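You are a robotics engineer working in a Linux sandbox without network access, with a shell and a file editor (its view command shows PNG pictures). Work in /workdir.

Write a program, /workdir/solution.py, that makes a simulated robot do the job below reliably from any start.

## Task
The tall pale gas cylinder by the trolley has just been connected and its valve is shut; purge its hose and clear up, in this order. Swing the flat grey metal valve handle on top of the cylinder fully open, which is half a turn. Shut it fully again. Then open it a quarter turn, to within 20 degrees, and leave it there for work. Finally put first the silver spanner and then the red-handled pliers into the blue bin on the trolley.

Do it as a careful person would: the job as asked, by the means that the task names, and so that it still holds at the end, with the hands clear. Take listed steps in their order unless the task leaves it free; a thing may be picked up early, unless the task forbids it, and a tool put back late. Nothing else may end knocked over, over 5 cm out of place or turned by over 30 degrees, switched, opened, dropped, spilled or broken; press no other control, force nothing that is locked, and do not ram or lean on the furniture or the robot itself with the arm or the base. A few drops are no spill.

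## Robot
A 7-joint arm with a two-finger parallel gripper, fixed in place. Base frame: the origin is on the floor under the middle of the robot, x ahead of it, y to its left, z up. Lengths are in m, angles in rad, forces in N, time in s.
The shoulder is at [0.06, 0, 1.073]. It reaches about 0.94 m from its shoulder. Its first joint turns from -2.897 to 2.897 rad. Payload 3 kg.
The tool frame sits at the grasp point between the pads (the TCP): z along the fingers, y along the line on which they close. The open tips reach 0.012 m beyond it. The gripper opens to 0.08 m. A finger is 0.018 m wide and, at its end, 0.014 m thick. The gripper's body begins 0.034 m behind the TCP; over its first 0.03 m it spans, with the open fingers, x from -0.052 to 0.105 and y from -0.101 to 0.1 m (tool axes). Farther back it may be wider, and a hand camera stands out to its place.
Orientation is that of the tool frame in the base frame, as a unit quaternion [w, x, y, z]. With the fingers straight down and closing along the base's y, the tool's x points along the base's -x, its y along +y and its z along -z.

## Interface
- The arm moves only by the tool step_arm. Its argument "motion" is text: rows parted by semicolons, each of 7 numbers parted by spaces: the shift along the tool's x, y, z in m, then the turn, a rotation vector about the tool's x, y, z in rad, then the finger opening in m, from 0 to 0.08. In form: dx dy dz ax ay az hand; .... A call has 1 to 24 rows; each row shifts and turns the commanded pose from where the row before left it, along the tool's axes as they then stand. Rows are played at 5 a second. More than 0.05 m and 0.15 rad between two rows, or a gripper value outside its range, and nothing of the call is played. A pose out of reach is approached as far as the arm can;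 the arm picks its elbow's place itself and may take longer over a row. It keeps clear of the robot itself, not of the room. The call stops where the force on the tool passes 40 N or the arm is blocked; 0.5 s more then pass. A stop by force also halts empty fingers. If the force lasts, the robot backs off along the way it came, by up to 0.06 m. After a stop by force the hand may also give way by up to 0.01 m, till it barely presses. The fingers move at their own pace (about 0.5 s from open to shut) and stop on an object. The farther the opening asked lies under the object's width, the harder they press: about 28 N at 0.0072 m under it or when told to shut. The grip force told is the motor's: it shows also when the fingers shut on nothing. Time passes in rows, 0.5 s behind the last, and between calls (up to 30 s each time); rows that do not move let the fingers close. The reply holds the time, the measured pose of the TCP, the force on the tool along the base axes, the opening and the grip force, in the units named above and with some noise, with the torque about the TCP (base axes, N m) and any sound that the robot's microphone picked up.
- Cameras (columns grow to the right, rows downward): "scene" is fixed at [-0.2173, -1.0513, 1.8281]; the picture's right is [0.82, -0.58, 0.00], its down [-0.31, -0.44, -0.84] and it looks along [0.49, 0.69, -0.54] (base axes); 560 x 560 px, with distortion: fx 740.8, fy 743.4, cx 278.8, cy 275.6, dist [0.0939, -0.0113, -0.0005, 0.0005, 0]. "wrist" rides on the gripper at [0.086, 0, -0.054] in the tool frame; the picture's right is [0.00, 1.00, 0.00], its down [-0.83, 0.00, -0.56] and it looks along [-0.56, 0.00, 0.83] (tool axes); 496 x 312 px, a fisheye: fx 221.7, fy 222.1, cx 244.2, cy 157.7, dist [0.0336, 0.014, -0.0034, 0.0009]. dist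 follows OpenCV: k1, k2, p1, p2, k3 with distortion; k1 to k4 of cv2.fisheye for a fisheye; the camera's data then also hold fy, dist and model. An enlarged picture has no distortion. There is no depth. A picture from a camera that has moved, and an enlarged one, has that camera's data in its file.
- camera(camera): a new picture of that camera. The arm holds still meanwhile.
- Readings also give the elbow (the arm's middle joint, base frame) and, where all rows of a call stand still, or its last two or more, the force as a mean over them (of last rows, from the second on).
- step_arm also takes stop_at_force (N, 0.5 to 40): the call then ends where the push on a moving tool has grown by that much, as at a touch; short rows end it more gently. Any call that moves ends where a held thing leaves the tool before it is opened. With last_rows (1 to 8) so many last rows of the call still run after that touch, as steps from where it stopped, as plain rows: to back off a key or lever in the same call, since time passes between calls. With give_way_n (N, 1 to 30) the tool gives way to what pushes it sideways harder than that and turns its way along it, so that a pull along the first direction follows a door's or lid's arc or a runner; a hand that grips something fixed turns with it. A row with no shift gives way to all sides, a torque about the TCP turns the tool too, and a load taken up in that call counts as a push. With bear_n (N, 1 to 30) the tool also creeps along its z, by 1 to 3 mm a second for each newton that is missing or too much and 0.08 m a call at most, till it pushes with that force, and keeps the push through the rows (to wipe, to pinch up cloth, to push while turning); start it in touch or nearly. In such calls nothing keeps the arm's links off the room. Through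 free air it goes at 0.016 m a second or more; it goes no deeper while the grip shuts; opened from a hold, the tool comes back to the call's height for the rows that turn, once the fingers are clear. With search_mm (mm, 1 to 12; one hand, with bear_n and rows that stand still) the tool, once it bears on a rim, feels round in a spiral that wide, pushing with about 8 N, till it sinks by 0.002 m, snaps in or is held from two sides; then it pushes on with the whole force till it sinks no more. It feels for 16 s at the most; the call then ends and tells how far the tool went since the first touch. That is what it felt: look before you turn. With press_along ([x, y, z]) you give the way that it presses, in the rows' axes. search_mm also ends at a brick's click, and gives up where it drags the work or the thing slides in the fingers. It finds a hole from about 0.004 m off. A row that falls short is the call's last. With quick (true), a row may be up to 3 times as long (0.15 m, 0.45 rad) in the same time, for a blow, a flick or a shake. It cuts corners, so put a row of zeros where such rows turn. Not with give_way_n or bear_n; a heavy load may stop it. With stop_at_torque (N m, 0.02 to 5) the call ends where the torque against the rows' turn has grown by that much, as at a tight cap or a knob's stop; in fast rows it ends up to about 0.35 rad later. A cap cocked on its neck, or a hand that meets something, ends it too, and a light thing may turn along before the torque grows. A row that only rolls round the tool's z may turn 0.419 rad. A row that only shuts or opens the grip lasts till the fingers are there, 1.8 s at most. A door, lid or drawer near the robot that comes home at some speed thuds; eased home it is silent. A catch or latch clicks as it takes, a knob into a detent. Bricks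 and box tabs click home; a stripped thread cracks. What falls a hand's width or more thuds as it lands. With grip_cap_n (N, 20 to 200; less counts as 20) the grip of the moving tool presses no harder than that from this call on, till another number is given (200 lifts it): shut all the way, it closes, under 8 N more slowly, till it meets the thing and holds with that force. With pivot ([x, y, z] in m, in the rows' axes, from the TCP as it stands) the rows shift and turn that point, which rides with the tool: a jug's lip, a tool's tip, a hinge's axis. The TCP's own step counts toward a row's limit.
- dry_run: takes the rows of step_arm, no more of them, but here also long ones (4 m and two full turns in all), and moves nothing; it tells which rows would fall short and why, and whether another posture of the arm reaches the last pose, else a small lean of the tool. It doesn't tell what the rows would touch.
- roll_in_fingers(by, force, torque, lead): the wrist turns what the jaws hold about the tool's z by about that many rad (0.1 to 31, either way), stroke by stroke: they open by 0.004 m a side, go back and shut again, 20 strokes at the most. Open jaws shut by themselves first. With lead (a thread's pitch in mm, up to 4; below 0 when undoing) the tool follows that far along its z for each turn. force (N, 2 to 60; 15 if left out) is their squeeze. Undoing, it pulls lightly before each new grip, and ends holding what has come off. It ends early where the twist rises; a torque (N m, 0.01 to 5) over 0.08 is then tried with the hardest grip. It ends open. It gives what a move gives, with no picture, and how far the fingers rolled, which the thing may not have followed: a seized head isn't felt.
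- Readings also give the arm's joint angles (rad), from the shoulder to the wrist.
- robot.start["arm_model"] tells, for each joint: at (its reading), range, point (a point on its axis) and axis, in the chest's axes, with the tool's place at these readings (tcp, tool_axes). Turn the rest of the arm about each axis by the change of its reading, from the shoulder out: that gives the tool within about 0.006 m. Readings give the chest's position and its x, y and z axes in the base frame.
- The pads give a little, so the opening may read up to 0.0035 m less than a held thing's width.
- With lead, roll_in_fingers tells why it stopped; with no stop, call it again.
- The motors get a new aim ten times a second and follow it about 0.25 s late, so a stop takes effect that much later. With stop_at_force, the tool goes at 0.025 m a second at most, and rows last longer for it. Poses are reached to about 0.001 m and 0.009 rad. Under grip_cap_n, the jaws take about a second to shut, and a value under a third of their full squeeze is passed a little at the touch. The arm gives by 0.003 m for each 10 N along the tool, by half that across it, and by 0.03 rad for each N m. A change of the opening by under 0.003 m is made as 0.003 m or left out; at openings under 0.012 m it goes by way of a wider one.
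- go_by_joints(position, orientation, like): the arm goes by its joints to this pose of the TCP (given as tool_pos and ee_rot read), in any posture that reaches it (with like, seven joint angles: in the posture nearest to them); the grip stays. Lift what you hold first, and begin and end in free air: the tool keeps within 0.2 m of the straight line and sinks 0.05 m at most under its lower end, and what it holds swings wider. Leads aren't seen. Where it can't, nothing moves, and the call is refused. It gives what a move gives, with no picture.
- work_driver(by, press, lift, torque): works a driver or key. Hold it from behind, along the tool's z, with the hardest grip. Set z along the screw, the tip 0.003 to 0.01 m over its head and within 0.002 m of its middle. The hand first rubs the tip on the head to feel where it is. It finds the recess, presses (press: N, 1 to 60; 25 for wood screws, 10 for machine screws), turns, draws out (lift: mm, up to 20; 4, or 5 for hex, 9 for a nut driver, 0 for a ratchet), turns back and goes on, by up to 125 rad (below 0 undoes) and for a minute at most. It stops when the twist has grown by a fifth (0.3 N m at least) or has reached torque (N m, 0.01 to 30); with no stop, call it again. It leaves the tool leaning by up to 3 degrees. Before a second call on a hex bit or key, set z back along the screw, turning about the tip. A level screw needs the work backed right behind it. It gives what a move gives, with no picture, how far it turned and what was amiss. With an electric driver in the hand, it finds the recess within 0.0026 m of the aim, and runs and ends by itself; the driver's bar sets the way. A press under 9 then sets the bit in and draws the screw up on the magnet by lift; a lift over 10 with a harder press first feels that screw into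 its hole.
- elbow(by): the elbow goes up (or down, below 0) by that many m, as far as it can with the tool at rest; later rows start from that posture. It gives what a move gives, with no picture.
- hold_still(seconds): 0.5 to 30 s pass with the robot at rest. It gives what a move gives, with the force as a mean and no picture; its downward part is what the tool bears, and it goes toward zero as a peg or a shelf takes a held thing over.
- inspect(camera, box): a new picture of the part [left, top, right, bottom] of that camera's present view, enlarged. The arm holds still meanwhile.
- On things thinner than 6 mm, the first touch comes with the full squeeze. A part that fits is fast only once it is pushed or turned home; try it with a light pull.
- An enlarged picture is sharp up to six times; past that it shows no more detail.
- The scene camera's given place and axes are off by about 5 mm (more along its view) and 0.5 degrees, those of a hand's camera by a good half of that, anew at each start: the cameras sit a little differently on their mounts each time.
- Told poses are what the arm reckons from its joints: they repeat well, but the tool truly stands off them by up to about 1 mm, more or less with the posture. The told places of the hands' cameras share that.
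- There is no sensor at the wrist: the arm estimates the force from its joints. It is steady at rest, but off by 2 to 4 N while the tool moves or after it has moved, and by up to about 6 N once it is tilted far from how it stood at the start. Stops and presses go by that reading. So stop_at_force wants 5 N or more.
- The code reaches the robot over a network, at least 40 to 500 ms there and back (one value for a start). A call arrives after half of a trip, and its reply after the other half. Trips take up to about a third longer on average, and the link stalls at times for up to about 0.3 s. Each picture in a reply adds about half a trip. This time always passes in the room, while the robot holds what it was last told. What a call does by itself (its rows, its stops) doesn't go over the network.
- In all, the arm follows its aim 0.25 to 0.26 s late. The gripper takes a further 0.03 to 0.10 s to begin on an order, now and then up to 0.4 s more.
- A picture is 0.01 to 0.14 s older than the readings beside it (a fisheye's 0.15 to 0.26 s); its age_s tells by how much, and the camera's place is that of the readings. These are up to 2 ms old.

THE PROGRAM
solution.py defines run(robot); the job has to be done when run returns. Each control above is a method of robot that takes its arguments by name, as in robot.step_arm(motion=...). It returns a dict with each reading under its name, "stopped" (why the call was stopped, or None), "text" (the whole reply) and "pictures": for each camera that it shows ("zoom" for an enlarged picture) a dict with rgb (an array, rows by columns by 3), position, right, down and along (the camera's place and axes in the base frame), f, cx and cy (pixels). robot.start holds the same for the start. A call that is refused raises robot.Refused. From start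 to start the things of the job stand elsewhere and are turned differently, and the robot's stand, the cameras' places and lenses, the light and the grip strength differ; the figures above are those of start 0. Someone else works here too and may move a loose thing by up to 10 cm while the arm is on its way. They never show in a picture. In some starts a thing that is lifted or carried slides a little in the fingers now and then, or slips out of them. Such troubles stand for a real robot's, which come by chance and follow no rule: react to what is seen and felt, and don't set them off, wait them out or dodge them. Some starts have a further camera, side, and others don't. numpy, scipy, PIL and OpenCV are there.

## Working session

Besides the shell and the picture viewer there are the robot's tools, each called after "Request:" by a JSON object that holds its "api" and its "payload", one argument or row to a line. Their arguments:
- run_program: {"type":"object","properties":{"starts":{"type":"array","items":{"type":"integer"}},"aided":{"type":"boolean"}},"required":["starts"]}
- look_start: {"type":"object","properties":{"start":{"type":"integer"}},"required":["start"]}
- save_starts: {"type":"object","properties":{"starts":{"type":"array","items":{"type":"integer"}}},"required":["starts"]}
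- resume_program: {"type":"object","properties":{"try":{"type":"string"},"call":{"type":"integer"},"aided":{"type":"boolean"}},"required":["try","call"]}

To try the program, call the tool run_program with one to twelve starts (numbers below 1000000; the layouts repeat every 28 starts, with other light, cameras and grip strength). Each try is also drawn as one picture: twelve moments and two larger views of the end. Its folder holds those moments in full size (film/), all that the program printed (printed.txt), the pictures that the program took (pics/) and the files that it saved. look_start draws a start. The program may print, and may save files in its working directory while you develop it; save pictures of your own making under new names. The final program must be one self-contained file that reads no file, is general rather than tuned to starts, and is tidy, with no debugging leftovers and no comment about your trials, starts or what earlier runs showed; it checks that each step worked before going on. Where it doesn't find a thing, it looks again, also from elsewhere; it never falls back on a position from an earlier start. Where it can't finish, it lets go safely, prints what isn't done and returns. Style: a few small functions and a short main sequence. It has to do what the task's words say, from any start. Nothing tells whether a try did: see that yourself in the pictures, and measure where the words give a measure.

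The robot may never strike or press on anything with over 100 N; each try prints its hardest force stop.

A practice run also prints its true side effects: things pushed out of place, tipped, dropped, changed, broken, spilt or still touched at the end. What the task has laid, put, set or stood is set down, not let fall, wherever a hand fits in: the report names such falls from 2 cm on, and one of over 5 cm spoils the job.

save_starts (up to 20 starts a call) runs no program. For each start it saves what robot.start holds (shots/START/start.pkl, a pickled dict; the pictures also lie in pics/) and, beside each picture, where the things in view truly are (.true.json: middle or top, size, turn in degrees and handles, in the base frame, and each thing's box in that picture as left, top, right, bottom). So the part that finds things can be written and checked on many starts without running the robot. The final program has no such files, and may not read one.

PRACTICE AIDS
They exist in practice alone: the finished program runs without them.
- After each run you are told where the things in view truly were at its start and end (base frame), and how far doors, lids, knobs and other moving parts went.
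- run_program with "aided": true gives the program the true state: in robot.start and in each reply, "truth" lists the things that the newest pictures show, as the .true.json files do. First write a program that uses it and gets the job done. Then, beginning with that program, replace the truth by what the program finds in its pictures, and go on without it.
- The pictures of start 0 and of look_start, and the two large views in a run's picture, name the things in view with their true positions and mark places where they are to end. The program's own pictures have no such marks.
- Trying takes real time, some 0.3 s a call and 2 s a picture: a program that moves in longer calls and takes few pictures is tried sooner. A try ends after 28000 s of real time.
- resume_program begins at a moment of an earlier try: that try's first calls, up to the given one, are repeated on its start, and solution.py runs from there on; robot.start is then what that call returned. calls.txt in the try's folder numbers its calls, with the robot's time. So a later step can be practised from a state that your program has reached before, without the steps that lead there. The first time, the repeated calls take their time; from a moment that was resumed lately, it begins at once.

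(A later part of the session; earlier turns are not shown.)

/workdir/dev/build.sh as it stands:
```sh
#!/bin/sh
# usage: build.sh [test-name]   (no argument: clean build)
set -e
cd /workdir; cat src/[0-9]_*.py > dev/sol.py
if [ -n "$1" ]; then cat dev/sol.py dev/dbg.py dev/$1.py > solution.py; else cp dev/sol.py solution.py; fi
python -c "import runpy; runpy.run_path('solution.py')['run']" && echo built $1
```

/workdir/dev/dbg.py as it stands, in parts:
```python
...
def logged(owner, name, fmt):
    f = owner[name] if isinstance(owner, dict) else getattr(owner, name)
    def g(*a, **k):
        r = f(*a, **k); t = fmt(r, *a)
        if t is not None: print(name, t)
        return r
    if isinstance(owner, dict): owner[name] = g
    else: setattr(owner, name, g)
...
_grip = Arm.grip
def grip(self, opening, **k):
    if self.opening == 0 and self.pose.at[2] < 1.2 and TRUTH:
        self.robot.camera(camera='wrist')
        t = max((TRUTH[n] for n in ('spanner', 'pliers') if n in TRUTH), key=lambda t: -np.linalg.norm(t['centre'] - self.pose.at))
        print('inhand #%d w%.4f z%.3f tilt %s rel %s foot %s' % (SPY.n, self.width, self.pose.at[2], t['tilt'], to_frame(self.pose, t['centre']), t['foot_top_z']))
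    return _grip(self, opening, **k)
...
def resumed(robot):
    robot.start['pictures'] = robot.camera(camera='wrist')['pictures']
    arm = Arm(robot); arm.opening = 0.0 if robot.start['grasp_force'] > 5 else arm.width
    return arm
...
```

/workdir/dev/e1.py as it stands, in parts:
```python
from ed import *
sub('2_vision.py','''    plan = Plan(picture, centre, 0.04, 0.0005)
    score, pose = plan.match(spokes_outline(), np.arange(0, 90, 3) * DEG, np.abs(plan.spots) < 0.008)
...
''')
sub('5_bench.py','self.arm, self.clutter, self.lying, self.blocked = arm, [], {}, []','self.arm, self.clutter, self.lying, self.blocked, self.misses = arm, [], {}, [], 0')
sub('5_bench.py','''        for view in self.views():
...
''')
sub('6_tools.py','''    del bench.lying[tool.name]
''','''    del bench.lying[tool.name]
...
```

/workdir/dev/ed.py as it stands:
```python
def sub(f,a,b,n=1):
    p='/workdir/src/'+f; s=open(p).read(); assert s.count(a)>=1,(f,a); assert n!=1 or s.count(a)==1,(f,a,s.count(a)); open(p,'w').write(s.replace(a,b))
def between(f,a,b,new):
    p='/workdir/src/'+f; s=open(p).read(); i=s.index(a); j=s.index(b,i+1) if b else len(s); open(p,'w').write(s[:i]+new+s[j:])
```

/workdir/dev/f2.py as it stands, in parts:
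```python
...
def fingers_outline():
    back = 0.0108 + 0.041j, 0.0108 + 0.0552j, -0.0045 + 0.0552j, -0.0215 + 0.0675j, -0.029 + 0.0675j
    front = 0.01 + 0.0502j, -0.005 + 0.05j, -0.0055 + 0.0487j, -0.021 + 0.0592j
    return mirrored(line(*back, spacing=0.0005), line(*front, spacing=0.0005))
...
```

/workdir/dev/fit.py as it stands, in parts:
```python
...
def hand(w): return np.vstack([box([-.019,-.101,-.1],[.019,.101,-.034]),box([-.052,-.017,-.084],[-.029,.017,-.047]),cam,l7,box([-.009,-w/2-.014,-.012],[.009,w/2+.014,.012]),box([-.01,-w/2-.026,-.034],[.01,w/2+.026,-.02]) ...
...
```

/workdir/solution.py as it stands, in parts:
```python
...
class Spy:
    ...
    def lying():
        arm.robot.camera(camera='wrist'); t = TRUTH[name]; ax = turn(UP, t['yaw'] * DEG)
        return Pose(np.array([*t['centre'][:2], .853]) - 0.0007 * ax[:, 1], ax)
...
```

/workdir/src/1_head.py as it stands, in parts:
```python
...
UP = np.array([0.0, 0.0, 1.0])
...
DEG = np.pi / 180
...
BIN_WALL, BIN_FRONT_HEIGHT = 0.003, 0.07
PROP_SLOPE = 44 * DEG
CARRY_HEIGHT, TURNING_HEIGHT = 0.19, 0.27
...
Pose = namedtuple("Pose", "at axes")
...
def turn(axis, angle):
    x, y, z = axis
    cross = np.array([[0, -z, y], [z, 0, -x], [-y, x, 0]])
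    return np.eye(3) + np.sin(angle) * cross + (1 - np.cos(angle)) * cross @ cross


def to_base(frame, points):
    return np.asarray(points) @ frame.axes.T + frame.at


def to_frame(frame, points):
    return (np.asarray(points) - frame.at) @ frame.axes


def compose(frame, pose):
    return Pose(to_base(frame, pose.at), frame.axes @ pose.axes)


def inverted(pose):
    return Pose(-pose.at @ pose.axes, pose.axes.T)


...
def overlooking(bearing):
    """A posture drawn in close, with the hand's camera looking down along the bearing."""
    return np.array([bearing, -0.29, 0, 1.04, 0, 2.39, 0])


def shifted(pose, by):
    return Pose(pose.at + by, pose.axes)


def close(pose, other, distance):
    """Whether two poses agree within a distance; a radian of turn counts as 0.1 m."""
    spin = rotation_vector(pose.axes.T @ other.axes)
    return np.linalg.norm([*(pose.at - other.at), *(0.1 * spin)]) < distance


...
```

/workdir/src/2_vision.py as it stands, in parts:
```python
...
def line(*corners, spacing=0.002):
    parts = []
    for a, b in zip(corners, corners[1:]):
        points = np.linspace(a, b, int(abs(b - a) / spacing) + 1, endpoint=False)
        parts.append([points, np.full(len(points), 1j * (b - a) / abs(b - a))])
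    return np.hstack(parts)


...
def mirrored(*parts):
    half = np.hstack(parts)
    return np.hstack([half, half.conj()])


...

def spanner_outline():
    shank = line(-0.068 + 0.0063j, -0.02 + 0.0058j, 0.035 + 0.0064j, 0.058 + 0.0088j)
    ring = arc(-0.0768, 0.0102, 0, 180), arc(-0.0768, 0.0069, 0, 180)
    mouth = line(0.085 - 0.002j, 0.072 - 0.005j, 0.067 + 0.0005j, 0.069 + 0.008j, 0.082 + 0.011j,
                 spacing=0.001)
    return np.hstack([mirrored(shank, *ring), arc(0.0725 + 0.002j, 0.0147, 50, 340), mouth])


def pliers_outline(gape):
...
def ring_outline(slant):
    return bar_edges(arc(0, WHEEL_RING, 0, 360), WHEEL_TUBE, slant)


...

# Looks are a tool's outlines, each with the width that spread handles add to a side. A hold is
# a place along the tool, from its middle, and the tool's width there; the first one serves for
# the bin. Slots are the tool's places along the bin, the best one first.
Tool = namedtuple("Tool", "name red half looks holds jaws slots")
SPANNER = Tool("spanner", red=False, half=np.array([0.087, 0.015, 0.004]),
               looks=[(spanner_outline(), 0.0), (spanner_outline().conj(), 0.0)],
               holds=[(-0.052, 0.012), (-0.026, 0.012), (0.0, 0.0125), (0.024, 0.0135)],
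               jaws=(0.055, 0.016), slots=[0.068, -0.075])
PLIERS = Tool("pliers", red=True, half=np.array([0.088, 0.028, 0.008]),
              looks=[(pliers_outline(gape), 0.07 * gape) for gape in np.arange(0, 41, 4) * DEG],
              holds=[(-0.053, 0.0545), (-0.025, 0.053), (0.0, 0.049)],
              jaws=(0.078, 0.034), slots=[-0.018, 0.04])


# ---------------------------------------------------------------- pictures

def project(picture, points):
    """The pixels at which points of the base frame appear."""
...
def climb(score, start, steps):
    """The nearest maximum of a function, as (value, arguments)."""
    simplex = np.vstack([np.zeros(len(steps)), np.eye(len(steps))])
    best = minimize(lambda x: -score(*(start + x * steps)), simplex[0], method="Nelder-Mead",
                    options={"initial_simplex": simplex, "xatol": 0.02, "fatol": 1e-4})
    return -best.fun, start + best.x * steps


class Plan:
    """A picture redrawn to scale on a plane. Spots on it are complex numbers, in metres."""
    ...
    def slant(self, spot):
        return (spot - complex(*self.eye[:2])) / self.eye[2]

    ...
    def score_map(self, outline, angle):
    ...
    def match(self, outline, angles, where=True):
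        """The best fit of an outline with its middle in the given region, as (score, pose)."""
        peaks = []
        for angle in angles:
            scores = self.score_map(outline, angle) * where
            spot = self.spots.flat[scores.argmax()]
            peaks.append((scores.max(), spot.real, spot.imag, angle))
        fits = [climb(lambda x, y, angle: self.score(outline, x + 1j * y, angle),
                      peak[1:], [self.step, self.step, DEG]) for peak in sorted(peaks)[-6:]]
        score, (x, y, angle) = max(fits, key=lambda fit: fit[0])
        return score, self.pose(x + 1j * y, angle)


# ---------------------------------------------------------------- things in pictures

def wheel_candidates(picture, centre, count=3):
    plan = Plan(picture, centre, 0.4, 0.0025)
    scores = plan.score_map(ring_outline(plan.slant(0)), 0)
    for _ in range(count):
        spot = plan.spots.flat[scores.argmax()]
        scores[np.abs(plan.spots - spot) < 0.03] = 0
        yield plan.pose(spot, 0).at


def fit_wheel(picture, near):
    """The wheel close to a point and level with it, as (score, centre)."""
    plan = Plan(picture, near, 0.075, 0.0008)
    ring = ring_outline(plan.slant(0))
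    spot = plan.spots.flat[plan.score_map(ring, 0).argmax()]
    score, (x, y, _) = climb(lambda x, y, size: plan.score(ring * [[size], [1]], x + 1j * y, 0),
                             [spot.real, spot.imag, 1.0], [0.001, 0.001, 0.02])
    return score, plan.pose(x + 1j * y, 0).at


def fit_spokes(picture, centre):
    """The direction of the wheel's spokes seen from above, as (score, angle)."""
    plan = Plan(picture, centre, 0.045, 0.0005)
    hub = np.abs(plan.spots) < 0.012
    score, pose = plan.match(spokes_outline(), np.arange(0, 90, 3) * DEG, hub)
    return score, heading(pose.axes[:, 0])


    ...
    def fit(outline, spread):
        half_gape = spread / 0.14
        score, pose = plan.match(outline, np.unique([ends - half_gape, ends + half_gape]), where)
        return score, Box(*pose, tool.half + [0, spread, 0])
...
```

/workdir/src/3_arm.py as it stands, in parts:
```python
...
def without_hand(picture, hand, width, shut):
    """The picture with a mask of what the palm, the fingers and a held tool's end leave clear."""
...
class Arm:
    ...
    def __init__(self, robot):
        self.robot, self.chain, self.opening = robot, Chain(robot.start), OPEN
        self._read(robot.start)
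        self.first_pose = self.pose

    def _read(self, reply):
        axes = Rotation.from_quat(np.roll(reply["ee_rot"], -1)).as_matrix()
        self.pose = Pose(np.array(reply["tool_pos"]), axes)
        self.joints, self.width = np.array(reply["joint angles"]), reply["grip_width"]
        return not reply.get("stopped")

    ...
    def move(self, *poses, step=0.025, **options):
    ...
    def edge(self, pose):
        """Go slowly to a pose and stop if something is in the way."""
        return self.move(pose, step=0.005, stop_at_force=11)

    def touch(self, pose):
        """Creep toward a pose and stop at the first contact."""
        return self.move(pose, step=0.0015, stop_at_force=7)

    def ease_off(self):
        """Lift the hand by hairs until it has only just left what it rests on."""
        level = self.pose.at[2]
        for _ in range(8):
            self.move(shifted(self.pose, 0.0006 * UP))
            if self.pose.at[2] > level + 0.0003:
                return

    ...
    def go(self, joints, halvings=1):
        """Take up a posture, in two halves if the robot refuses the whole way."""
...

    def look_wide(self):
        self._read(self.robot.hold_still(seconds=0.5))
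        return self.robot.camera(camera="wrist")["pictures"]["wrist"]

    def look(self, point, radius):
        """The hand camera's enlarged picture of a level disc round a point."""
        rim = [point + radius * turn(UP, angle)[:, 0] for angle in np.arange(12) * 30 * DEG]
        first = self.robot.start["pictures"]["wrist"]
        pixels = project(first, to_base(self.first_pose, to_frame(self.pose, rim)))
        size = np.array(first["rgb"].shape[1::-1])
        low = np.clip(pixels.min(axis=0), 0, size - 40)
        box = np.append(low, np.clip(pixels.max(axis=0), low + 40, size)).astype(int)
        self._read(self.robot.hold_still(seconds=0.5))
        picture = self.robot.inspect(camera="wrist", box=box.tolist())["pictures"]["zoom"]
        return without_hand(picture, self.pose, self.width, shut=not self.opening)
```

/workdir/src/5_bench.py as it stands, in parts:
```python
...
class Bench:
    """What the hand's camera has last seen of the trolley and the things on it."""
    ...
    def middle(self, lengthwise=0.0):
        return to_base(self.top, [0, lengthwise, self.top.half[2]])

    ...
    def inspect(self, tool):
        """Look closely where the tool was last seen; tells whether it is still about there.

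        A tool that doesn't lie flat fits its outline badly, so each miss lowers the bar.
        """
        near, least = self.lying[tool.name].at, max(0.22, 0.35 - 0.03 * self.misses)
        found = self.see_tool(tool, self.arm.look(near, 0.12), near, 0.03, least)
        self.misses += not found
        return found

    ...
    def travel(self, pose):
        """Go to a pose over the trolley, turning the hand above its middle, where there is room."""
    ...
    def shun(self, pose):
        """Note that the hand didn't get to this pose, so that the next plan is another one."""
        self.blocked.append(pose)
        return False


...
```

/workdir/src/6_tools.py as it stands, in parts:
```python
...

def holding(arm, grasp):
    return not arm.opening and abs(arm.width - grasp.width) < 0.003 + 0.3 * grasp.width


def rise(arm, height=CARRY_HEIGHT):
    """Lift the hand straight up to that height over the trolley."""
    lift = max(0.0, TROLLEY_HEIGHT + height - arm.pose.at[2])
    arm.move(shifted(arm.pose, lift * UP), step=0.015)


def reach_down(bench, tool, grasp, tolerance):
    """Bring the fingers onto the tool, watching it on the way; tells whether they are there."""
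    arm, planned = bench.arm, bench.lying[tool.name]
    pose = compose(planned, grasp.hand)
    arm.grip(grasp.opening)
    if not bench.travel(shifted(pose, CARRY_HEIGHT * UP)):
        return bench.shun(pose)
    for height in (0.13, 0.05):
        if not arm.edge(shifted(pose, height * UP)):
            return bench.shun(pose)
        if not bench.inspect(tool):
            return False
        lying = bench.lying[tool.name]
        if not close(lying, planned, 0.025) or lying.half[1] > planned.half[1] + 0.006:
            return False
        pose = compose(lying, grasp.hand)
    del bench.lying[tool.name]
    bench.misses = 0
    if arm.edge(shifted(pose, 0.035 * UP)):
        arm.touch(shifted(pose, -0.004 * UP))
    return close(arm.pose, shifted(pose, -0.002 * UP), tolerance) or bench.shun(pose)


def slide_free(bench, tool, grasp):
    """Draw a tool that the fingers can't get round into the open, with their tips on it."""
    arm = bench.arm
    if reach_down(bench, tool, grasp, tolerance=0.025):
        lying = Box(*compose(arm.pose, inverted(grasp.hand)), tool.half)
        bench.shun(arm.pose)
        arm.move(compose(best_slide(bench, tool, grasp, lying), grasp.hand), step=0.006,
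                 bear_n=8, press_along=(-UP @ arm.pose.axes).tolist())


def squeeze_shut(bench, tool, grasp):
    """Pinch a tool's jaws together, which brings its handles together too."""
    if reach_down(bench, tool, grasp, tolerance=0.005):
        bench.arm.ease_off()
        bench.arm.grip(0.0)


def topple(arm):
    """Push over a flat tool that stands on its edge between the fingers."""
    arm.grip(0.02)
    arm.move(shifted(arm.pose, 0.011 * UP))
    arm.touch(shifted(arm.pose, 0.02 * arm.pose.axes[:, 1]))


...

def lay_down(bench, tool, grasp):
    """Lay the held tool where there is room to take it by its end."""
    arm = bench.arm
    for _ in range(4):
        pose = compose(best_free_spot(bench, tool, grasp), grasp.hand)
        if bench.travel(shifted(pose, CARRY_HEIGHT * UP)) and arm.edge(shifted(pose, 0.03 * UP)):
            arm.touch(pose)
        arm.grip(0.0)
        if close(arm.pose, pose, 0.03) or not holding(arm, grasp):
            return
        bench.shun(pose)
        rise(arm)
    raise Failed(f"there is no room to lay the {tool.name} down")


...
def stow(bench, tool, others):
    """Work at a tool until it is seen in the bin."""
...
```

```bash
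cd /workdir/dev; cat > e2.py <<'E'
from ed import *
sub('1_head.py','PROP_SLOPE = 44 * DEG','PROP_SLOPE = 45 * DEG')
sub('2_vision.py','''def spanner_outline():''','''def fingers_outline(width):
    """The fingers' sides that face the hand's camera, pointing along the real axis."""
    back = 10.8 + 1j, 10.8 + 15.2j, -4.5 + 15.2j, -21.5 + 27.5j, -29 + 27.5j
    front = 10 + 10.2j, -5 + 10j, -5.5 + 8.7j, -21 + 19.2j
    return mirrored(*(line(*(np.array(millimetres) / 1000 + 0.5j * width), spacing=0.0005)
                      for millimetres in (back, front)))


def spanner_outline():''')
sub('2_vision.py','''        return score, self.pose(x + 1j * y, angle)

''','''        return score, self.pose(x + 1j * y, angle)

    def match_sized(self, outline, sizes, where=True):
        """The best fit of an unturned outline of uncertain size, as (score, spot, size)."""
        fits = []
        for size in sizes:
            spot = self.spots.flat[(self.score_map(outline * [[size], [1]], 0) * where).argmax()]
            fits.append(climb(lambda x, y, size: self.score(outline * [[size], [1]], x + 1j * y, 0),
                              [spot.real, spot.imag, size], [self.step, self.step, 0.015]))
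        score, (x, y, size) = max(fits, key=lambda fit: fit[0])
        return score, x + 1j * y, size

''')
sub('2_vision.py','''def wheel_candidates(''','''def fit_camera(picture, hand, width):
    """Where the hand's camera truly is, judged by how it sees the fingers, as (score, point)."""
    sides = compose(hand, Pose([0.009, 0, 0], np.array([[0, 0, 1], [0, -1, 0], [1, 0, 0]])))
    plan = Plan(picture, sides.at, 0.085, 0.0005, sides.axes)
    score, spot, size = plan.match_sized(fingers_outline(width), np.linspace(0.88, 1.12, 9),
                                         np.abs(plan.spots) < 0.018)
    return score, to_base(sides, (plan.eye - [spot.real, spot.imag, 0]) / size)


def wheel_candidates(''')
between('2_vision.py','''    ring = ring_outline(plan.slant(0))
''','def fit_spokes','''    score, spot, _ = plan.match_sized(ring_outline(plan.slant(0)), [1.0])
    return score, plan.pose(spot, 0).at


''')
between('2_vision.py','# Looks are a tool','''

# ---------------------------------------------------------------- pictures''','''# Looks are a tool's outlines, each with the width that spread handles add to a side. A hold is
# a place along the tool, from its middle, and the tool's width there; the first one, where its
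# sides are parallel, serves for the bin. The fingertips shut at the hover's height over the
# trolley. Slots are the tool's places along the bin, the best one first.
Tool = namedtuple("Tool", "name red half looks holds jaws hover slots")
SPANNER = Tool("spanner", red=False, half=np.array([0.087, 0.015, 0.004]),
               looks=[(spanner_outline(), 0.0), (spanner_outline().conj(), 0.0)],
               holds=[(-0.046, 0.012), (-0.023, 0.012), (0.0, 0.0125), (0.024, 0.0135)],
               jaws=(0.055, 0.016), hover=0.0005, slots=[0.068, -0.075])
PLIERS = Tool("pliers", red=True, half=np.array([0.088, 0.028, 0.008]),
              looks=[(pliers_outline(gape), 0.07 * gape) for gape in np.arange(0, 41, 4) * DEG],
              holds=[(-0.055, 0.0546), (-0.036, 0.0544), (-0.006, 0.0505), (0.006, 0.0485)],
              jaws=(0.078, 0.034), hover=0.0025, slots=[-0.018, 0.04])
''')
sub('3_arm.py','''        self.first_pose = self.pose
''','''        self.first_pose, self.first_picture = self.pose, robot.start["pictures"]["wrist"]
        score, eye = fit_camera(self.first_picture, self.pose, self.width)
        self.eye = to_frame(self.pose, eye if score > 0.35 else self.first_picture["position"])
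''')
between('3_arm.py','    def ease_off','    def grip','''    def ease_off(self, gap):
        """Lift the hand by hairs until there is that gap to what it rested on."""
        level = self.pose.at[2] + gap
        for _ in range(8):
            self.move(shifted(self.pose, max(0.0006, level - self.pose.at[2]) * UP))
            if self.pose.at[2] > level - 0.0003:
                return

''')
between('3_arm.py','    def look_wide',None,'''    def look_wide(self):
        self._read(self.robot.hold_still(seconds=0.5))
        picture = self.robot.camera(camera="wrist")["pictures"]["wrist"]
        return {**picture, "position": to_base(self.pose, self.eye)}

    def look(self, point, radius):
        """The hand camera's enlarged picture of a level disc round a point."""
        rim = [point + radius * turn(UP, angle)[:, 0] for angle in np.arange(12) * 30 * DEG]
        pixels = project(self.first_picture, to_base(self.first_pose, to_frame(self.pose, rim)))
        size = np.array(self.first_picture["rgb"].shape[1::-1])
        low = np.clip(pixels.min(axis=0), 0, size - 40)
        box = np.append(low, np.clip(pixels.max(axis=0), low + 40, size)).astype(int)
        self._read(self.robot.hold_still(seconds=0.5))
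        picture = self.robot.inspect(camera="wrist", box=box.tolist())["pictures"]["zoom"]
        picture = {**picture, "position": to_base(self.pose, self.eye)}
        return without_hand(picture, self.pose, self.width, shut=not self.opening)
''')
sub('5_bench.py','max(0.22, 0.35 - 0.03 * self.misses)','max(0.25, 0.34 - 0.03 * self.misses)')
between('6_tools.py','def holding','def rise','''def holding(arm, grasp):
    return not arm.opening and 0.7 * grasp.width - 0.007 < arm.width < grasp.width + 0.006


''')
sub('6_tools.py','bench.arm.ease_off()','bench.arm.ease_off(tool.hover)')
between('6_tools.py','def topple','def lay_down','''def take_hold(arm, grasp):
    """Shut the fingers; if they stay too wide, as on a bulge, once more nearer the middle."""
    arm.grip(0.0)
    if arm.width > grasp.width + 0.0005:
        along = compose(arm.pose, inverted(grasp.hand)).axes[:, 0]
        arm.grip(arm.width + 0.008)
        arm.move(shifted(arm.pose, -0.003 * np.sign(grasp.hand.at[0]) * along))
        arm.grip(0.0)


def pick_up(bench, tool, grasp):
    """Take the tool; tells whether the hand has come up with it."""
    arm = bench.arm
    if reach_down(bench, tool, grasp, tolerance=0.005):
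        arm.ease_off(tool.hover)
        take_hold(arm, grasp)
    if holding(arm, grasp):
        rise(arm)
        arm.grip(0.0)
    return holding(arm, grasp)


''')
between('6_tools.py','def reach_down','def slide_free','''def still_there(bench, tool, pose, height, play):
    """Go to a height over a pose and look; tells whether the tool lies as it was last seen."""
    before = bench.lying[tool.name]
    if not bench.arm.edge(shifted(pose, height * UP)):
        return bench.shun(pose)
    now = bench.lying[tool.name] if bench.inspect(tool) else None
    return now is not None and close(now, before, play) and now.half[1] < before.half[1] + 0.006


def reach_down(bench, tool, grasp, tolerance):
    """Bring the fingers onto the tool, watching it on the way; tells whether they are there."""
    arm, pose = bench.arm, compose(bench.lying[tool.name], grasp.hand)
    arm.grip(grasp.opening)
    if not bench.travel(shifted(pose, CARRY_HEIGHT * UP)):
        return bench.shun(pose)
    if not still_there(bench, tool, pose, height=0.13, play=0.025):
        return False
    pose = compose(bench.lying[tool.name], grasp.hand)
    if not still_there(bench, tool, pose, height=0.05, play=0.012 + 0.004 * bench.misses):
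        bench.misses += 1
        return False
    del bench.lying[tool.name]
    bench.misses = 0
    if arm.edge(shifted(pose, 0.035 * UP)):
        arm.touch(shifted(pose, -0.004 * UP))
    return close(arm.pose, shifted(pose, -0.002 * UP), tolerance) or bench.shun(pose)


''')
E
python e2.py; sed -i "/'topple'/d" dbg.py; cat >> dbg.py <<'E'
logged(globals(), 'fit_camera', lambda r, p, *a: '%.2f %s' % (r[0], r[1] - p['position']))
E
cat > t5.py <<'E'
@debug
def run(robot):
    r = robot.step_arm(motion='; '.join(['0 0 0 0 0 0 0.08'] * 5)); robot.start.update({k: v for k, v in r.items() if k != 'pictures'})
    arm = resumed(robot); rise(arm); arm.go(overlooking(.7)); bench = Bench(arm)
    try: stow(bench, SPANNER, [PLIERS]); stow(bench, PLIERS, [])
    except Failed as e: print('Not done', e)
E
./build.sh t5; time python p2.py 0 | tail -32 | cut -c1-200
```

```text
built t5
12 sp LAY inf/0.02 (0.000 0 -10) gap 0.020 > END 0.07 (-0.046 180 -20) 5s
12 pl END 0.02 (-0.055 180 -12) 0s
13 sp LAY inf/0.06 (-0.023 0 0) gap 0.026 > END 0.04 (-0.046 180 -20) 7s
13 pl LAY inf/0.01 (-0.006 0 0) gap 0.130 > END 0.00 (-0.055 180 -12) 6s
14 sp LAY inf/0.39 (0.024 180 20) gap 0.018 > END 0.04 (-0.046 180 -20) 5s
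14 pl END 0.07 (-0.055 180 -12) 0s
15 sp END 0.17 (-0.046 180 -12) 0s
15 pl LAY inf/0.58 (0.006 0 10) gap 0.196 > END 0.00 (-0.055 180 -12) 5s
16 sp END 0.08 (-0.046 180 -20) 0s
16 pl END 0.52 (-0.055 180 0) 0s
17 sp END 0.12 (-0.046 180 -12) 0s
17 pl END 0.09 (-0.055 180 0) 0s
18 sp SLIDE 2.44/3.02/0.06 (0.055 180 0) gap 0.012 room [12 19 25 29 17] > LAY 6.74/0.03 (0.024 180 0) gap 0.019 > END 0.04 (-0.046 180 -20) 8s
18 pl END 0.06 (-0.055 180 -12) 0s
19 sp END 0.12 (-0.046 0 32) 0s
19 pl END 0.07 (-0.055 180 -12) 0s
20 sp END 0.09 (-0.046 180 -20) 0s
20 pl END 0.02 (-0.055 180 -12) 0s
21 sp SLIDE 2.52/0.63/0.02 (-0.023 -90 0) gap 0.042 room [21 31 42 53 63] > END 0.09 (-0.046 180 -12) 4s
21 pl END 0.00 (-0.055 180 -12) 0s
22 sp LAY inf/0.00 (0.000 0 0) gap 0.032 > END 0.04 (-0.046 180 -20) 6s
22 pl LAY inf/0.01 (-0.006 0 0) gap 0.050 > END 0.00 (-0.055 180 -12) 5s
23 sp END 0.15 (-0.046 180 -12) 0s
23 pl LAY inf/0.33 (0.006 0 20) gap 0.103 > END 0.03 (-0.055 180 -12) 6s
24 sp END 0.13 (-0.046 180 -12) 0s
24 pl SLIDE inf/1.04/0.01 (-0.006 90 0) gap 0.016 room [22 33 44 54 66] > END 0.01 (-0.055 180 -12) 5s
25 sp END 0.09 (-0.046 180 -12) 0s
25 pl END 0.00 (-0.055 180 -12) 0s
26 sp LAY inf/0.00 (0.000 0 0) gap 0.020 > END 0.04 (-0.046 180 -20) 7s
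26 pl END 0.01 (-0.055 180 -12) 0s
27 sp LAY 0.98/0.00 (0.000 180 0) gap 0.026 > END 0.09 (-0.046 180 -12) 6s
27 pl LAY inf/0.01 (-0.006 180 0) gap 0.146 > END 0.00 (-0.055 180 -12) 5s
real	2m52.319s
user	2m51.461s
sys	0m0.494s
```

Request:
{"api": "resume_program", "payload": {
  "try": "029_start73",
  "call": 364,
  "aided": true
}}

```text
start 73: the program ran to its end; ended at 955 s after 122 calls; force stops 0; side effects: none; picture: runs/037_start73/film.png
truly, at the start (base frame, m): gas cylinder valve middle [0.668, -0.456, 1.391], turned to 0.0 degrees (shut 0.0, open 180.0); spanner middle [0.687, 0.159, 0.853], turned -65.0 degrees; parts bin middle [0.477, 0.496, 0.911], turned -3.0 degrees; pliers middle [0.451, 0.136, 0.857], turned -60.0 degrees
truly, at the end (base frame, m): gas cylinder valve middle [0.668, -0.456, 1.391], turned to 89.0 degrees (shut 0.0, open 180.0); spanner middle [0.471, 0.565, 0.914], turned 177.0 degrees; parts bin middle [0.468, 0.498, 0.911], turned 0.0 degrees; pliers middle [0.47, 0.489, 0.909], turned -179.0 degrees
truly, parts that move: gas cylinder valve turns from 0 (shut) to 180 (open) degrees: 0 at the start, 0 to 89 on the way, 89 at the end
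inspect ! #11 miss spanner; inspect ! #30 miss spanner; pick_up ! #30 spanner (-0.046 180 -12) False w0.0337; shows_in_bin ! #36 False; pick_up ! #59 spanner (-0.046 180 -20) True w0.0041; lower_into_bin ! #70 (-1, 0.068) True z0.956 w0.0041; shows_in_bin ! #78 True; pick_up ! #102 pliers (-0.055 180 0) True w0.0544; lower_into_bin ! #114 (-1, -0.018) True z0.961 w0.0544; shows_in_bin ! #122 True
```

```bash
cd /workdir/dev; ./build.sh t4
```

```text
built t4
```

Request:
{"api": "run_program", "payload": {
  "starts": [73,74,77,78,79,80,81,82,83,57,59,65],
  "aided": true
}}

```text
start 73: the program ran to its end; ended at 475 s after 262 calls; force stops 0; side effects: none; picture: runs/038_start73/film.png
truly, at the start (base frame, m): gas cylinder valve middle [0.668, -0.456, 1.391], turned to 0.0 degrees (shut 0.0, open 180.0); spanner middle [0.687, 0.159, 0.853], turned -65.0 degrees; parts bin middle [0.477, 0.496, 0.911], turned -3.0 degrees; pliers middle [0.451, 0.136, 0.857], turned -60.0 degrees
truly, at the end (base frame, m): gas cylinder valve middle [0.668, -0.456, 1.391], turned to 90.6 degrees (shut 0.0, open 180.0); spanner middle [0.48, 0.564, 0.909], turned 176.0 degrees; parts bin middle [0.475, 0.496, 0.911], turned -4.0 degrees; pliers middle [0.476, 0.489, 0.909], turned 179.0 degrees
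truly, parts that move: gas cylinder valve turns from 0 (shut) to 180 (open) degrees: 0 at the start, 0 to 180 on the way, 90.6 at the end
purge_hose ! #166; pick_up ! #197 spanner (-0.046 180 0) True w0.0118; lower_into_bin ! #207 (-1, 0.068) True z0.965 w0.0118; shows_in_bin ! #215 True; pick_up ! #241 pliers (-0.055 180 0) True w0.0544; lower_into_bin ! #253 (-1, -0.018) True z0.963 w0.0544; shows_in_bin ! #261 True

start 74: the program ran to its end; ended at 582 s after 301 calls; force stops 0; side effects: none; picture: runs/038_start74/film.png
truly, at the start (base frame, m): gas cylinder valve middle [0.703, -0.42, 1.391], turned to 0.0 degrees (shut 0.0, open 180.0); spanner middle [0.591, 0.187, 0.853], turned -52.0 degrees; parts bin middle [0.285, 0.383, 0.911], turned -155.0 degrees; pliers middle [0.474, 0.115, 0.857], turned -39.0 degrees
truly, at the end (base frame, m): gas cylinder valve middle [0.703, -0.42, 1.391], turned to 89.5 degrees (shut 0.0, open 180.0); spanner middle [0.313, 0.321, 0.909], turned 26.0 degrees; parts bin middle [0.286, 0.383, 0.911], turned -156.0 degrees; pliers middle [0.28, 0.391, 0.909], turned 26.0 degrees
truly, parts that move: gas cylinder valve turns from 0 (shut) to 180 (open) degrees: 0 at the start, 0 to 180 on the way, 89.5 at the end
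purge_hose ! #148; shun ! #168 at [0.624 0.143 0.867]; slide_free ! #169 spanner (0.055 180 0); shows_in_bin ! #175 False; pick_up ! #198 spanner (0.024 180 0) True w0.0136; lay_down ! #206 [0.525 0.486 0.862] y-90 w0.0136; shows_in_bin ! #214 False; pick_up ! #237 spanner (-0.046 180 -20) True w0.0120; lower_into_bin ! #248 (-1, 0.068) True z0.955 w0.0120; shows_in_bin ! #256 True; pick_up ! #280 pliers (-0.055 180 -12) True w0.0541; lower_into_bin ! #292 (-1, -0.018) True z0.964 w0.0541; shows_in_bin ! #300 True

start 77: the program ran to its end; ended at 631 s after 347 calls; force stops 0; side effects: none; picture: runs/038_start77/film.png
truly, at the start (base frame, m): gas cylinder valve middle [0.668, -0.456, 1.391], turned to 0.0 degrees (shut 0.0, open 180.0); spanner middle [0.693, 0.219, 0.853], turned -42.0 degrees; parts bin middle [0.571, 0.503, 0.911], turned -26.0 degrees; pliers middle [0.519, 0.129, 0.857], turned -53.0 degrees
truly, at the end (base frame, m): gas cylinder valve middle [0.668, -0.456, 1.391], turned to 89.4 degrees (shut 0.0, open 180.0); spanner middle [0.6, 0.563, 0.909], turned 154.0 degrees; parts bin middle [0.57, 0.504, 0.911], turned -27.0 degrees; pliers middle [0.567, 0.496, 0.909], turned 153.0 degrees
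truly, parts that move: gas cylinder valve turns from 0 (shut) to 180 (open) degrees: 0 at the start, 0 to 180 on the way, 89.4 at the end
purge_hose ! #160; pick_up ! #187 spanner (0.024 180 0) True w0.0134; stop! 190 the held thing left the tool; the commanded pose is now the measured o [0.3537, 0.4798, 1.0788] [-3.9, 1.0, 3.7]; ! 190 {'heard': 'thud'}; lay_down ! #192 [0.36  0.477 1.077] y173 w0.0000; shows_in_bin ! #200 False; stop! 224 stopped in row 4: the held thing left the tool; the commanded pose is  [0.2824, 0.4898, 0.9102] [-0.5, -1.1, 0.3]; pick_up ! #226 spanner (-0.046 180 -12) False w0.0000; shows_in_bin ! #234 False; pick_up ! #257 spanner (-0.046 180 -12) True w0.0118; lower_into_bin ! #267 (-1, 0.068) True z0.960 w0.0118; shows_in_bin ! #275 True; stop! 297 stopped in row 6: the held thing left the tool; the commanded pose is  [0.4913, 0.179, 0.9394] [1.6, -1.4, 1.4]; pick_up ! #299 pliers (-0.055 180 -12) False w0.0000; shows_in_bin ! #307 False; pick_up ! #327 pliers (-0.055 180 -12) True w0.0540; lower_into_bin ! #338 (-1, -0.018) True z0.959 w0.0540; shows_in_bin ! #346 True

start 78: the program ran to its end; ended at 681 s after 314 calls; force stops 2, the hardest at 40 N; side effects: none; picture: runs/038_start78/film.png
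truly, at the start (base frame, m): gas cylinder valve middle [0.1, -0.844, 1.391], turned to 0.0 degrees (shut 0.0, open 180.0); spanner middle [0.292, -0.39, 0.853], turned 62.0 degrees; parts bin middle [0.62, -0.119, 0.911], turned 68.0 degrees; pliers middle [0.44, -0.371, 0.857], turned 88.0 degrees
truly, at the end (base frame, m): gas cylinder valve middle [0.1, -0.844, 1.391], turned to 90.0 degrees (shut 0.0, open 180.0); spanner middle [0.558, -0.093, 0.909], turned -111.0 degrees; parts bin middle [0.62, -0.119, 0.911], turned 68.0 degrees; pliers middle [0.629, -0.12, 0.909], turned -112.0 degrees
truly, parts that move: gas cylinder valve turns from 0 (shut) to 180 (open) degrees: 0 at the start, 0 to 180 on the way, 90 at the end
stop! 80 stopped in row 7: the force on the tool passed its limit at 40 N (the  [0.0991, -0.8435, 1.3932] [-0.1, 0.3, 0.0]; stop! 86 stopped in row 5: the force on the tool passed its limit at 40 N (the  [0.1012, -0.8427, 1.3915] [-0.2, -0.1, -0.1]; purge_hose ! #148; pick_up ! #173 spanner (0.000 0 0) True w0.0126; lay_down ! #181 [0.399 0.102 0.863] y-180 w0.0126; shows_in_bin ! #189 False; pick_up ! #212 spanner (-0.046 180 -20) True w0.0118; lower_into_bin ! #223 (-1, 0.068) True z0.957 w0.0118; shows_in_bin ! #231 True; pick_up ! #256 pliers (-0.006 0 0) True w0.0501; lay_down ! #264 [ 0.391 -0.335  0.865] y45 w0.0501; shows_in_bin ! #272 False; pick_up ! #293 pliers (-0.055 180 -12) True w0.0540; lower_into_bin ! #305 (-1, -0.018) True z0.963 w0.0541; shows_in_bin ! #313 True

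start 79: the program ran to its end; ended at 959 s after 442 calls; force stops 0; side effects: none; picture: runs/038_start79/film.png
truly, at the start (base frame, m): gas cylinder valve middle [0.526, -0.456, 1.391], turned to 0.0 degrees (shut 0.0, open 180.0); spanner middle [0.373, 0.228, 0.853], turned 163.0 degrees; parts bin middle [0.161, 0.325, 0.911], turned -134.0 degrees; pliers middle [0.368, 0.092, 0.857], turned 134.0 degrees
truly, at the end (base frame, m): gas cylinder valve middle [0.526, -0.456, 1.391], turned to 89.0 degrees (shut 0.0, open 180.0); spanner middle [0.21, 0.275, 0.909], turned 44.0 degrees; parts bin middle [0.161, 0.325, 0.911], turned -134.0 degrees; pliers middle [0.152, 0.331, 0.909], turned 46.0 degrees
truly, parts that move: gas cylinder valve turns from 0 (shut) to 180 (open) degrees: 0 at the start, 0 to 180 on the way, 89 at the end
purge_hose ! #148; stop! 174 stopped in row 4: the held thing left the tool; the commanded pose is  [0.415, 0.2152, 0.9196] [0.1, -0.2, -0.7]; pick_up ! #176 spanner (-0.046 180 -12) False w0.0000; shows_in_bin ! #184 False; pick_up ! #206 spanner (-0.046 180 -12) True w0.0118; stop! 208 the held thing left the tool; the commanded pose is now the measured o [0.3326, 0.383, 1.1192] [1.5, 1.1, 2.3]; ! 208 {'heard': 'thud'}; shun ! #208 at [0.333 0.383 1.119]; lower_into_bin ! #208 (-1, 0.068) False z1.119 w0.0000; shows_in_bin ! #218 False; stop! 239 stopped in row 11: the held thing left the tool; the commanded pose is [0.3583, 0.4151, 1.0164] [0.1, 0.4, 2.0]; pick_up ! #241 spanner (0.000 0 0) False w0.0000; shows_in_bin ! #249 False; pick_up ! #272 spanner (-0.046 180 0) True w0.0118; lower_into_bin ! #282 (-1, 0.068) True z0.968 w0.0118; shows_in_bin ! #290 True; pick_up ! #314 pliers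 (-0.036 0 10) True w0.0540; lay_down ! #322 [0.428 0.532 0.866] y135 w0.0540; shows_in_bin ! #330 False; pick_up ! #351 pliers (-0.055 180 -12) True w0.0540; stop! 353 the held thing left the tool; the commanded pose is now the measured o [0.3311, 0.3836, 1.1205] [0.3, 0.8, 2.2]; ! 353 {'heard': 'thud'}; shun ! #353 at [0.331 0.384 1.121]; lower_into_bin ! #353 (-1, -0.018) False z1.121 w0.0000; shows_in_bin ! #363 False; pick_up ! #384 pliers (0.006 180 0) True w0.0480; lay_down ! #392 [0.365 0.596 0.864] y-45 w0.0480; shows_in_bin ! #400 False; pick_up ! #421 pliers (-0.055 180 0) True w0.0542; lower_into_bin ! #433 (-1, -0.018) True z0.967 w0.0542; shows_in_bin ! #441 True

start 80: the program ran to its end; ended at 494 s after 257 calls; force stops 0; side effects: none; picture: runs/038_start80/film.png
truly, at the start (base frame, m): gas cylinder valve middle [0.15, -0.844, 1.391], turned to 0.0 degrees (shut 0.0, open 180.0); spanner middle [0.493, -0.187, 0.853], turned 48.0 degrees; parts bin middle [0.48, 0.041, 0.911], turned 123.0 degrees; pliers middle [0.465, -0.362, 0.857], turned 4.0 degrees
truly, at the end (base frame, m): gas cylinder valve middle [0.15, -0.844, 1.391], turned to 88.3 degrees (shut 0.0, open 180.0); spanner middle [0.426, 0.005, 0.909], turned -56.0 degrees; parts bin middle [0.482, 0.04, 0.911], turned 122.0 degrees; pliers middle [0.486, 0.045, 0.909], turned -57.0 degrees
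truly, parts that move: gas cylinder valve turns from 0 (shut) to 180 (open) degrees: 0 at the start, 0 to 180 on the way, 88.3 at the end
purge_hose ! #142; pick_up ! #171 spanner (-0.046 180 -20) True w0.0119; lower_into_bin ! #182 (-1, 0.068) True z0.955 w0.0119; shows_in_bin ! #190 True; shun ! #208 at [ 0.459 -0.338  0.876]; slide_free ! #209 pliers (-0.006 90 0); shows_in_bin ! #215 False; pick_up ! #236 pliers (-0.055 180 0) True w0.0542; lower_into_bin ! #248 (-1, -0.018) True z0.963 w0.0542; shows_in_bin ! #256 True

start 81: the program ran to its end; ended at 410 s after 232 calls; force stops 0; side effects: none; picture: runs/038_start81/film.png
truly, at the start (base frame, m): gas cylinder valve middle [0.844, 0.2, 1.391], turned to 0.0 degrees (shut 0.0, open 180.0); spanner middle [0.384, 0.361, 0.853], turned -4.0 degrees; parts bin middle [-0.006, 0.414, 0.911], turned 79.0 degrees; pliers middle [0.205, 0.346, 0.857], turned -121.0 degrees
truly, at the end (base frame, m): gas cylinder valve middle [0.844, 0.2, 1.391], turned to 89.4 degrees (shut 0.0, open 180.0); spanner middle [-0.074, 0.427, 0.909], turned 80.0 degrees; parts bin middle [-0.006, 0.415, 0.911], turned 79.0 degrees; pliers middle [0.022, 0.407, 0.909], turned 80.0 degrees
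truly, parts that move: gas cylinder valve turns from 0 (shut) to 180 (open) degrees: 0 at the start, 0 to 180 on the way, 89.4 at the end
purge_hose ! #142; pick_up ! #168 spanner (-0.046 180 -12) True w0.0118; stop! 178 stopped in row 3: the held thing left the tool; the commanded pose is  [-0.0784, 0.3988, 0.9897] [-2.0, 1.1, 0.1]; lower_into_bin ! #179 (1, 0.068) True z0.992 w0.0000; shows_in_bin ! #187 True; pick_up ! #211 pliers (-0.055 180 -12) True w0.0542; lower_into_bin ! #223 (1, -0.018) True z0.969 w0.0542; shows_in_bin ! #231 True

start 82: the program ran to its end; ended at 744 s after 382 calls; force stops 0; side effects: none; picture: runs/038_start82/film.png
truly, at the start (base frame, m): gas cylinder valve middle [0.703, -0.42, 1.391], turned to 0.0 degrees (shut 0.0, open 180.0); spanner middle [0.65, 0.192, 0.853], turned 155.0 degrees; parts bin middle [0.532, 0.421, 0.911], turned -121.0 degrees; pliers middle [0.534, 0.182, 0.857], turned 135.0 degrees
truly, at the end (base frame, m): gas cylinder valve middle [0.703, -0.42, 1.391], turned to 90.0 degrees (shut 0.0, open 180.0); spanner middle [0.495, 0.427, 0.857], turned -180.0 degrees; parts bin middle [0.532, 0.423, 0.911], turned -121.0 degrees; pliers middle [0.525, 0.425, 0.909], turned 62.0 degrees
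truly, parts that move: gas cylinder valve turns from 0 (shut) to 180 (open) degrees: 0 at the start, 0 to 180 on the way, 90 at the end
purge_hose ! #160; pick_up ! #188 spanner (0.000 0 0) False w0.0000; shows_in_bin ! #196 False; shun ! #213 at [0.708 0.251 0.87 ]; slide_free ! #214 spanner (-0.000 90 -25); shows_in_bin ! #220 False; stop! 241 stopped in row 6: the held thing left the tool; the commanded pose is  [0.6402, 0.222, 0.9419] [-1.4, 1.2, -0.4]; pick_up ! #243 spanner (0.024 0 -20) False w0.0000; shows_in_bin ! #251 False; shun ! #268 at [0.656 0.215 0.867]; slide_free ! #269 spanner (0.000 90 0); shows_in_bin ! #275 False; pick_up ! #298 spanner (-0.046 180 -20) True w0.0121; stop! 299 the held thing left the tool; the commanded pose is now the measured o [0.5287, 0.4151, 1.1153] [-1.3, 1.4, 1.5]; ! 299 {'heard': 'thud'}; shun ! #299 at [0.529 0.415 1.115]; lower_into_bin ! #299 (-1, 0.068) False z1.115 w0.0000; shows_in_bin ! #309 True; stop! 331 stopped in row 5: the held thing left the tool; the commanded pose is  [0.5679, 0.1387, 0.925] [0.0, -0.3, -0.6]; pick_up ! #333 pliers (-0.055 180 -12) False w0.0000; shows_in_bin ! #341 False; pick_up ! #362 pliers (-0.055 180 -12) True w0.0542; lower_into_bin ! #373 (-1, -0.018) True z0.977 w0.0542; shows_in_bin ! #381 True

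start 83: the program ran to its end; ended at 605 s after 322 calls; force stops 2, the hardest at 40 N; side effects: none; picture: runs/038_start83/film.png
truly, at the start (base frame, m): gas cylinder valve middle [0.1, -0.844, 1.391], turned to 0.0 degrees (shut 0.0, open 180.0); spanner middle [0.605, -0.424, 0.853], turned -111.0 degrees; parts bin middle [0.609, -0.074, 0.911], turned -30.0 degrees; pliers middle [0.444, -0.359, 0.857], turned 91.0 degrees
truly, at the end (base frame, m): gas cylinder valve middle [0.1, -0.844, 1.391], turned to 88.8 degrees (shut 0.0, open 180.0); spanner middle [0.641, -0.019, 0.909], turned 150.0 degrees; parts bin middle [0.607, -0.074, 0.911], turned -31.0 degrees; pliers middle [0.605, -0.082, 0.909], turned 152.0 degrees
truly, parts that move: gas cylinder valve turns from 0 (shut) to 180 (open) degrees: 0 at the start, 0 to 180 on the way, 88.8 at the end
stop! 20 stopped in row 4: the force on the tool passed its limit at 40 N (the  [0.1013, -0.8433, 1.3916] [0.2, 1.6, -0.4]; purge_hose ! #154; pick_up ! #180 spanner (-0.046 180 10) True w0.0118; lay_down ! #188 [ 0.803 -0.177  0.865] y-90 w0.0118; shows_in_bin ! #196 False; pick_up ! #223 spanner (-0.046 180 -12) True w0.0118; lower_into_bin ! #233 (-1, 0.068) True z0.960 w0.0118; shows_in_bin ! #241 True; pick_up ! #265 pliers (-0.006 0 0) True w0.0499; lay_down ! #273 [ 0.457 -0.319  0.864] y-90 w0.0499; shows_in_bin ! #281 False; stop! 296 stopped in row 2: the force on the tool passed its limit at 40 N (the  [0.4574, -0.2697, 0.8629] [-0.2, 0.1, -1.5]; pick_up ! #301 pliers (-0.055 180 -12) True w0.0541; lower_into_bin ! #313 (-1, -0.018) True z0.964 w0.0541; shows_in_bin ! #321 True

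start 57: the program ran to its end; ended at 502 s after 259 calls; force stops 0; side effects: none; picture: runs/038_start57/film.png
truly, at the start (base frame, m): gas cylinder valve middle [0.1, -0.844, 1.391], turned to 0.0 degrees (shut 0.0, open 180.0); spanner middle [0.574, -0.401, 0.853], turned -59.0 degrees; parts bin middle [0.536, -0.096, 0.911], turned -4.0 degrees; pliers middle [0.386, -0.329, 0.857], turned -58.0 degrees
truly, at the end (base frame, m): gas cylinder valve middle [0.1, -0.844, 1.391], turned to 88.2 degrees (shut 0.0, open 180.0); spanner middle [0.548, -0.029, 0.909], turned -3.0 degrees; parts bin middle [0.543, -0.096, 0.911], turned -5.0 degrees; pliers middle [0.539, -0.124, 0.909], turned -4.0 degrees
truly, parts that move: gas cylinder valve turns from 0 (shut) to 180 (open) degrees: 0 at the start, 0 to 180 on the way, 88.2 at the end
purge_hose ! #148; stop! 167 stopped in row 24: the arm was blocked (forearm on something outside); [0.5514, -0.3621, 0.8741] [2.2, -0.3, -2.4]; shun ! #167 at [ 0.551 -0.362  0.874]; pick_up ! #167 spanner (-0.046 180 -20) False w0.0338; shows_in_bin ! #173 False; pick_up ! #196 spanner (-0.046 0 32) True w0.0118; lower_into_bin ! #207 (1, 0.068) True z0.951 w0.0118; shows_in_bin ! #215 True; pick_up ! #238 pliers (-0.055 180 0) True w0.0542; lower_into_bin ! #250 (1, -0.018) True z0.963 w0.0542; shows_in_bin ! #258 True

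start 59: the program ran to its end; ended at 611 s after 332 calls; force stops 0; side effects: none; picture: runs/038_start59/film.png
truly, at the start (base frame, m): gas cylinder valve middle [0.794, 0.1, 1.391], turned to 0.0 degrees (shut 0.0, open 180.0); spanner middle [0.306, 0.463, 0.853], turned 173.0 degrees; parts bin middle [0.083, 0.692, 0.911], turned 62.0 degrees; pliers middle [0.044, 0.319, 0.857], turned 50.0 degrees
truly, at the end (base frame, m): gas cylinder valve middle [0.794, 0.1, 1.391], turned to 89.9 degrees (shut 0.0, open 180.0); spanner middle [0.025, 0.722, 0.909], turned -118.0 degrees; parts bin middle [0.082, 0.689, 0.911], turned 61.0 degrees; pliers middle [0.089, 0.688, 0.909], turned -117.0 degrees
truly, parts that move: gas cylinder valve turns from 0 (shut) to 180 (open) degrees: 0 at the start, 0 to 180 on the way, 89.9 at the end
purge_hose ! #163; pick_up ! #194 spanner (0.000 180 0) True w0.0127; lay_down ! #202 [-0.104  0.472  0.862] y0 w0.0127; shows_in_bin ! #210 False; pick_up ! #233 spanner (-0.046 180 -20) True w0.0120; lower_into_bin ! #244 (-1, 0.068) True z0.958 w0.0120; shows_in_bin ! #252 True; pick_up ! #276 pliers (0.006 180 20) True w0.0480; lay_down ! #284 [-0.11   0.473  0.867] y0 w0.0480; shows_in_bin ! #292 False; pick_up ! #312 pliers (-0.055 180 -12) True w0.0542; lower_into_bin ! #323 (-1, -0.018) True z0.960 w0.0542; shows_in_bin ! #331 True

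start 65: the program ran to its end; ended at 519 s after 232 calls; force stops 0; side effects: none; picture: runs/038_start65/film.png
truly, at the start (base frame, m): gas cylinder valve middle [0.632, -0.42, 1.391], turned to 0.0 degrees (shut 0.0, open 180.0); spanner middle [0.573, 0.247, 0.853], turned -27.0 degrees; parts bin middle [0.252, 0.45, 0.911], turned 17.0 degrees; pliers middle [0.505, 0.114, 0.857], turned 56.0 degrees
truly, at the end (base frame, m): gas cylinder valve middle [0.632, -0.42, 1.391], turned to 89.5 degrees (shut 0.0, open 180.0); spanner middle [0.233, 0.515, 0.909], turned -162.0 degrees; parts bin middle [0.252, 0.45, 0.911], turned 17.0 degrees; pliers middle [0.258, 0.425, 0.909], turned 19.0 degrees
truly, parts that move: gas cylinder valve turns from 0 (shut) to 180 (open) degrees: 0 at the start, 0 to 180 on the way, 89.5 at the end
purge_hose ! #142; pick_up ! #168 spanner (-0.046 180 -20) True w0.0120; lower_into_bin ! #179 (-1, 0.068) True z0.955 w0.0120; shows_in_bin ! #187 True; pick_up ! #211 pliers (-0.055 180 0) True w0.0540; lower_into_bin ! #223 (1, -0.018) True z0.962 w0.0540; shows_in_bin ! #231 True
```

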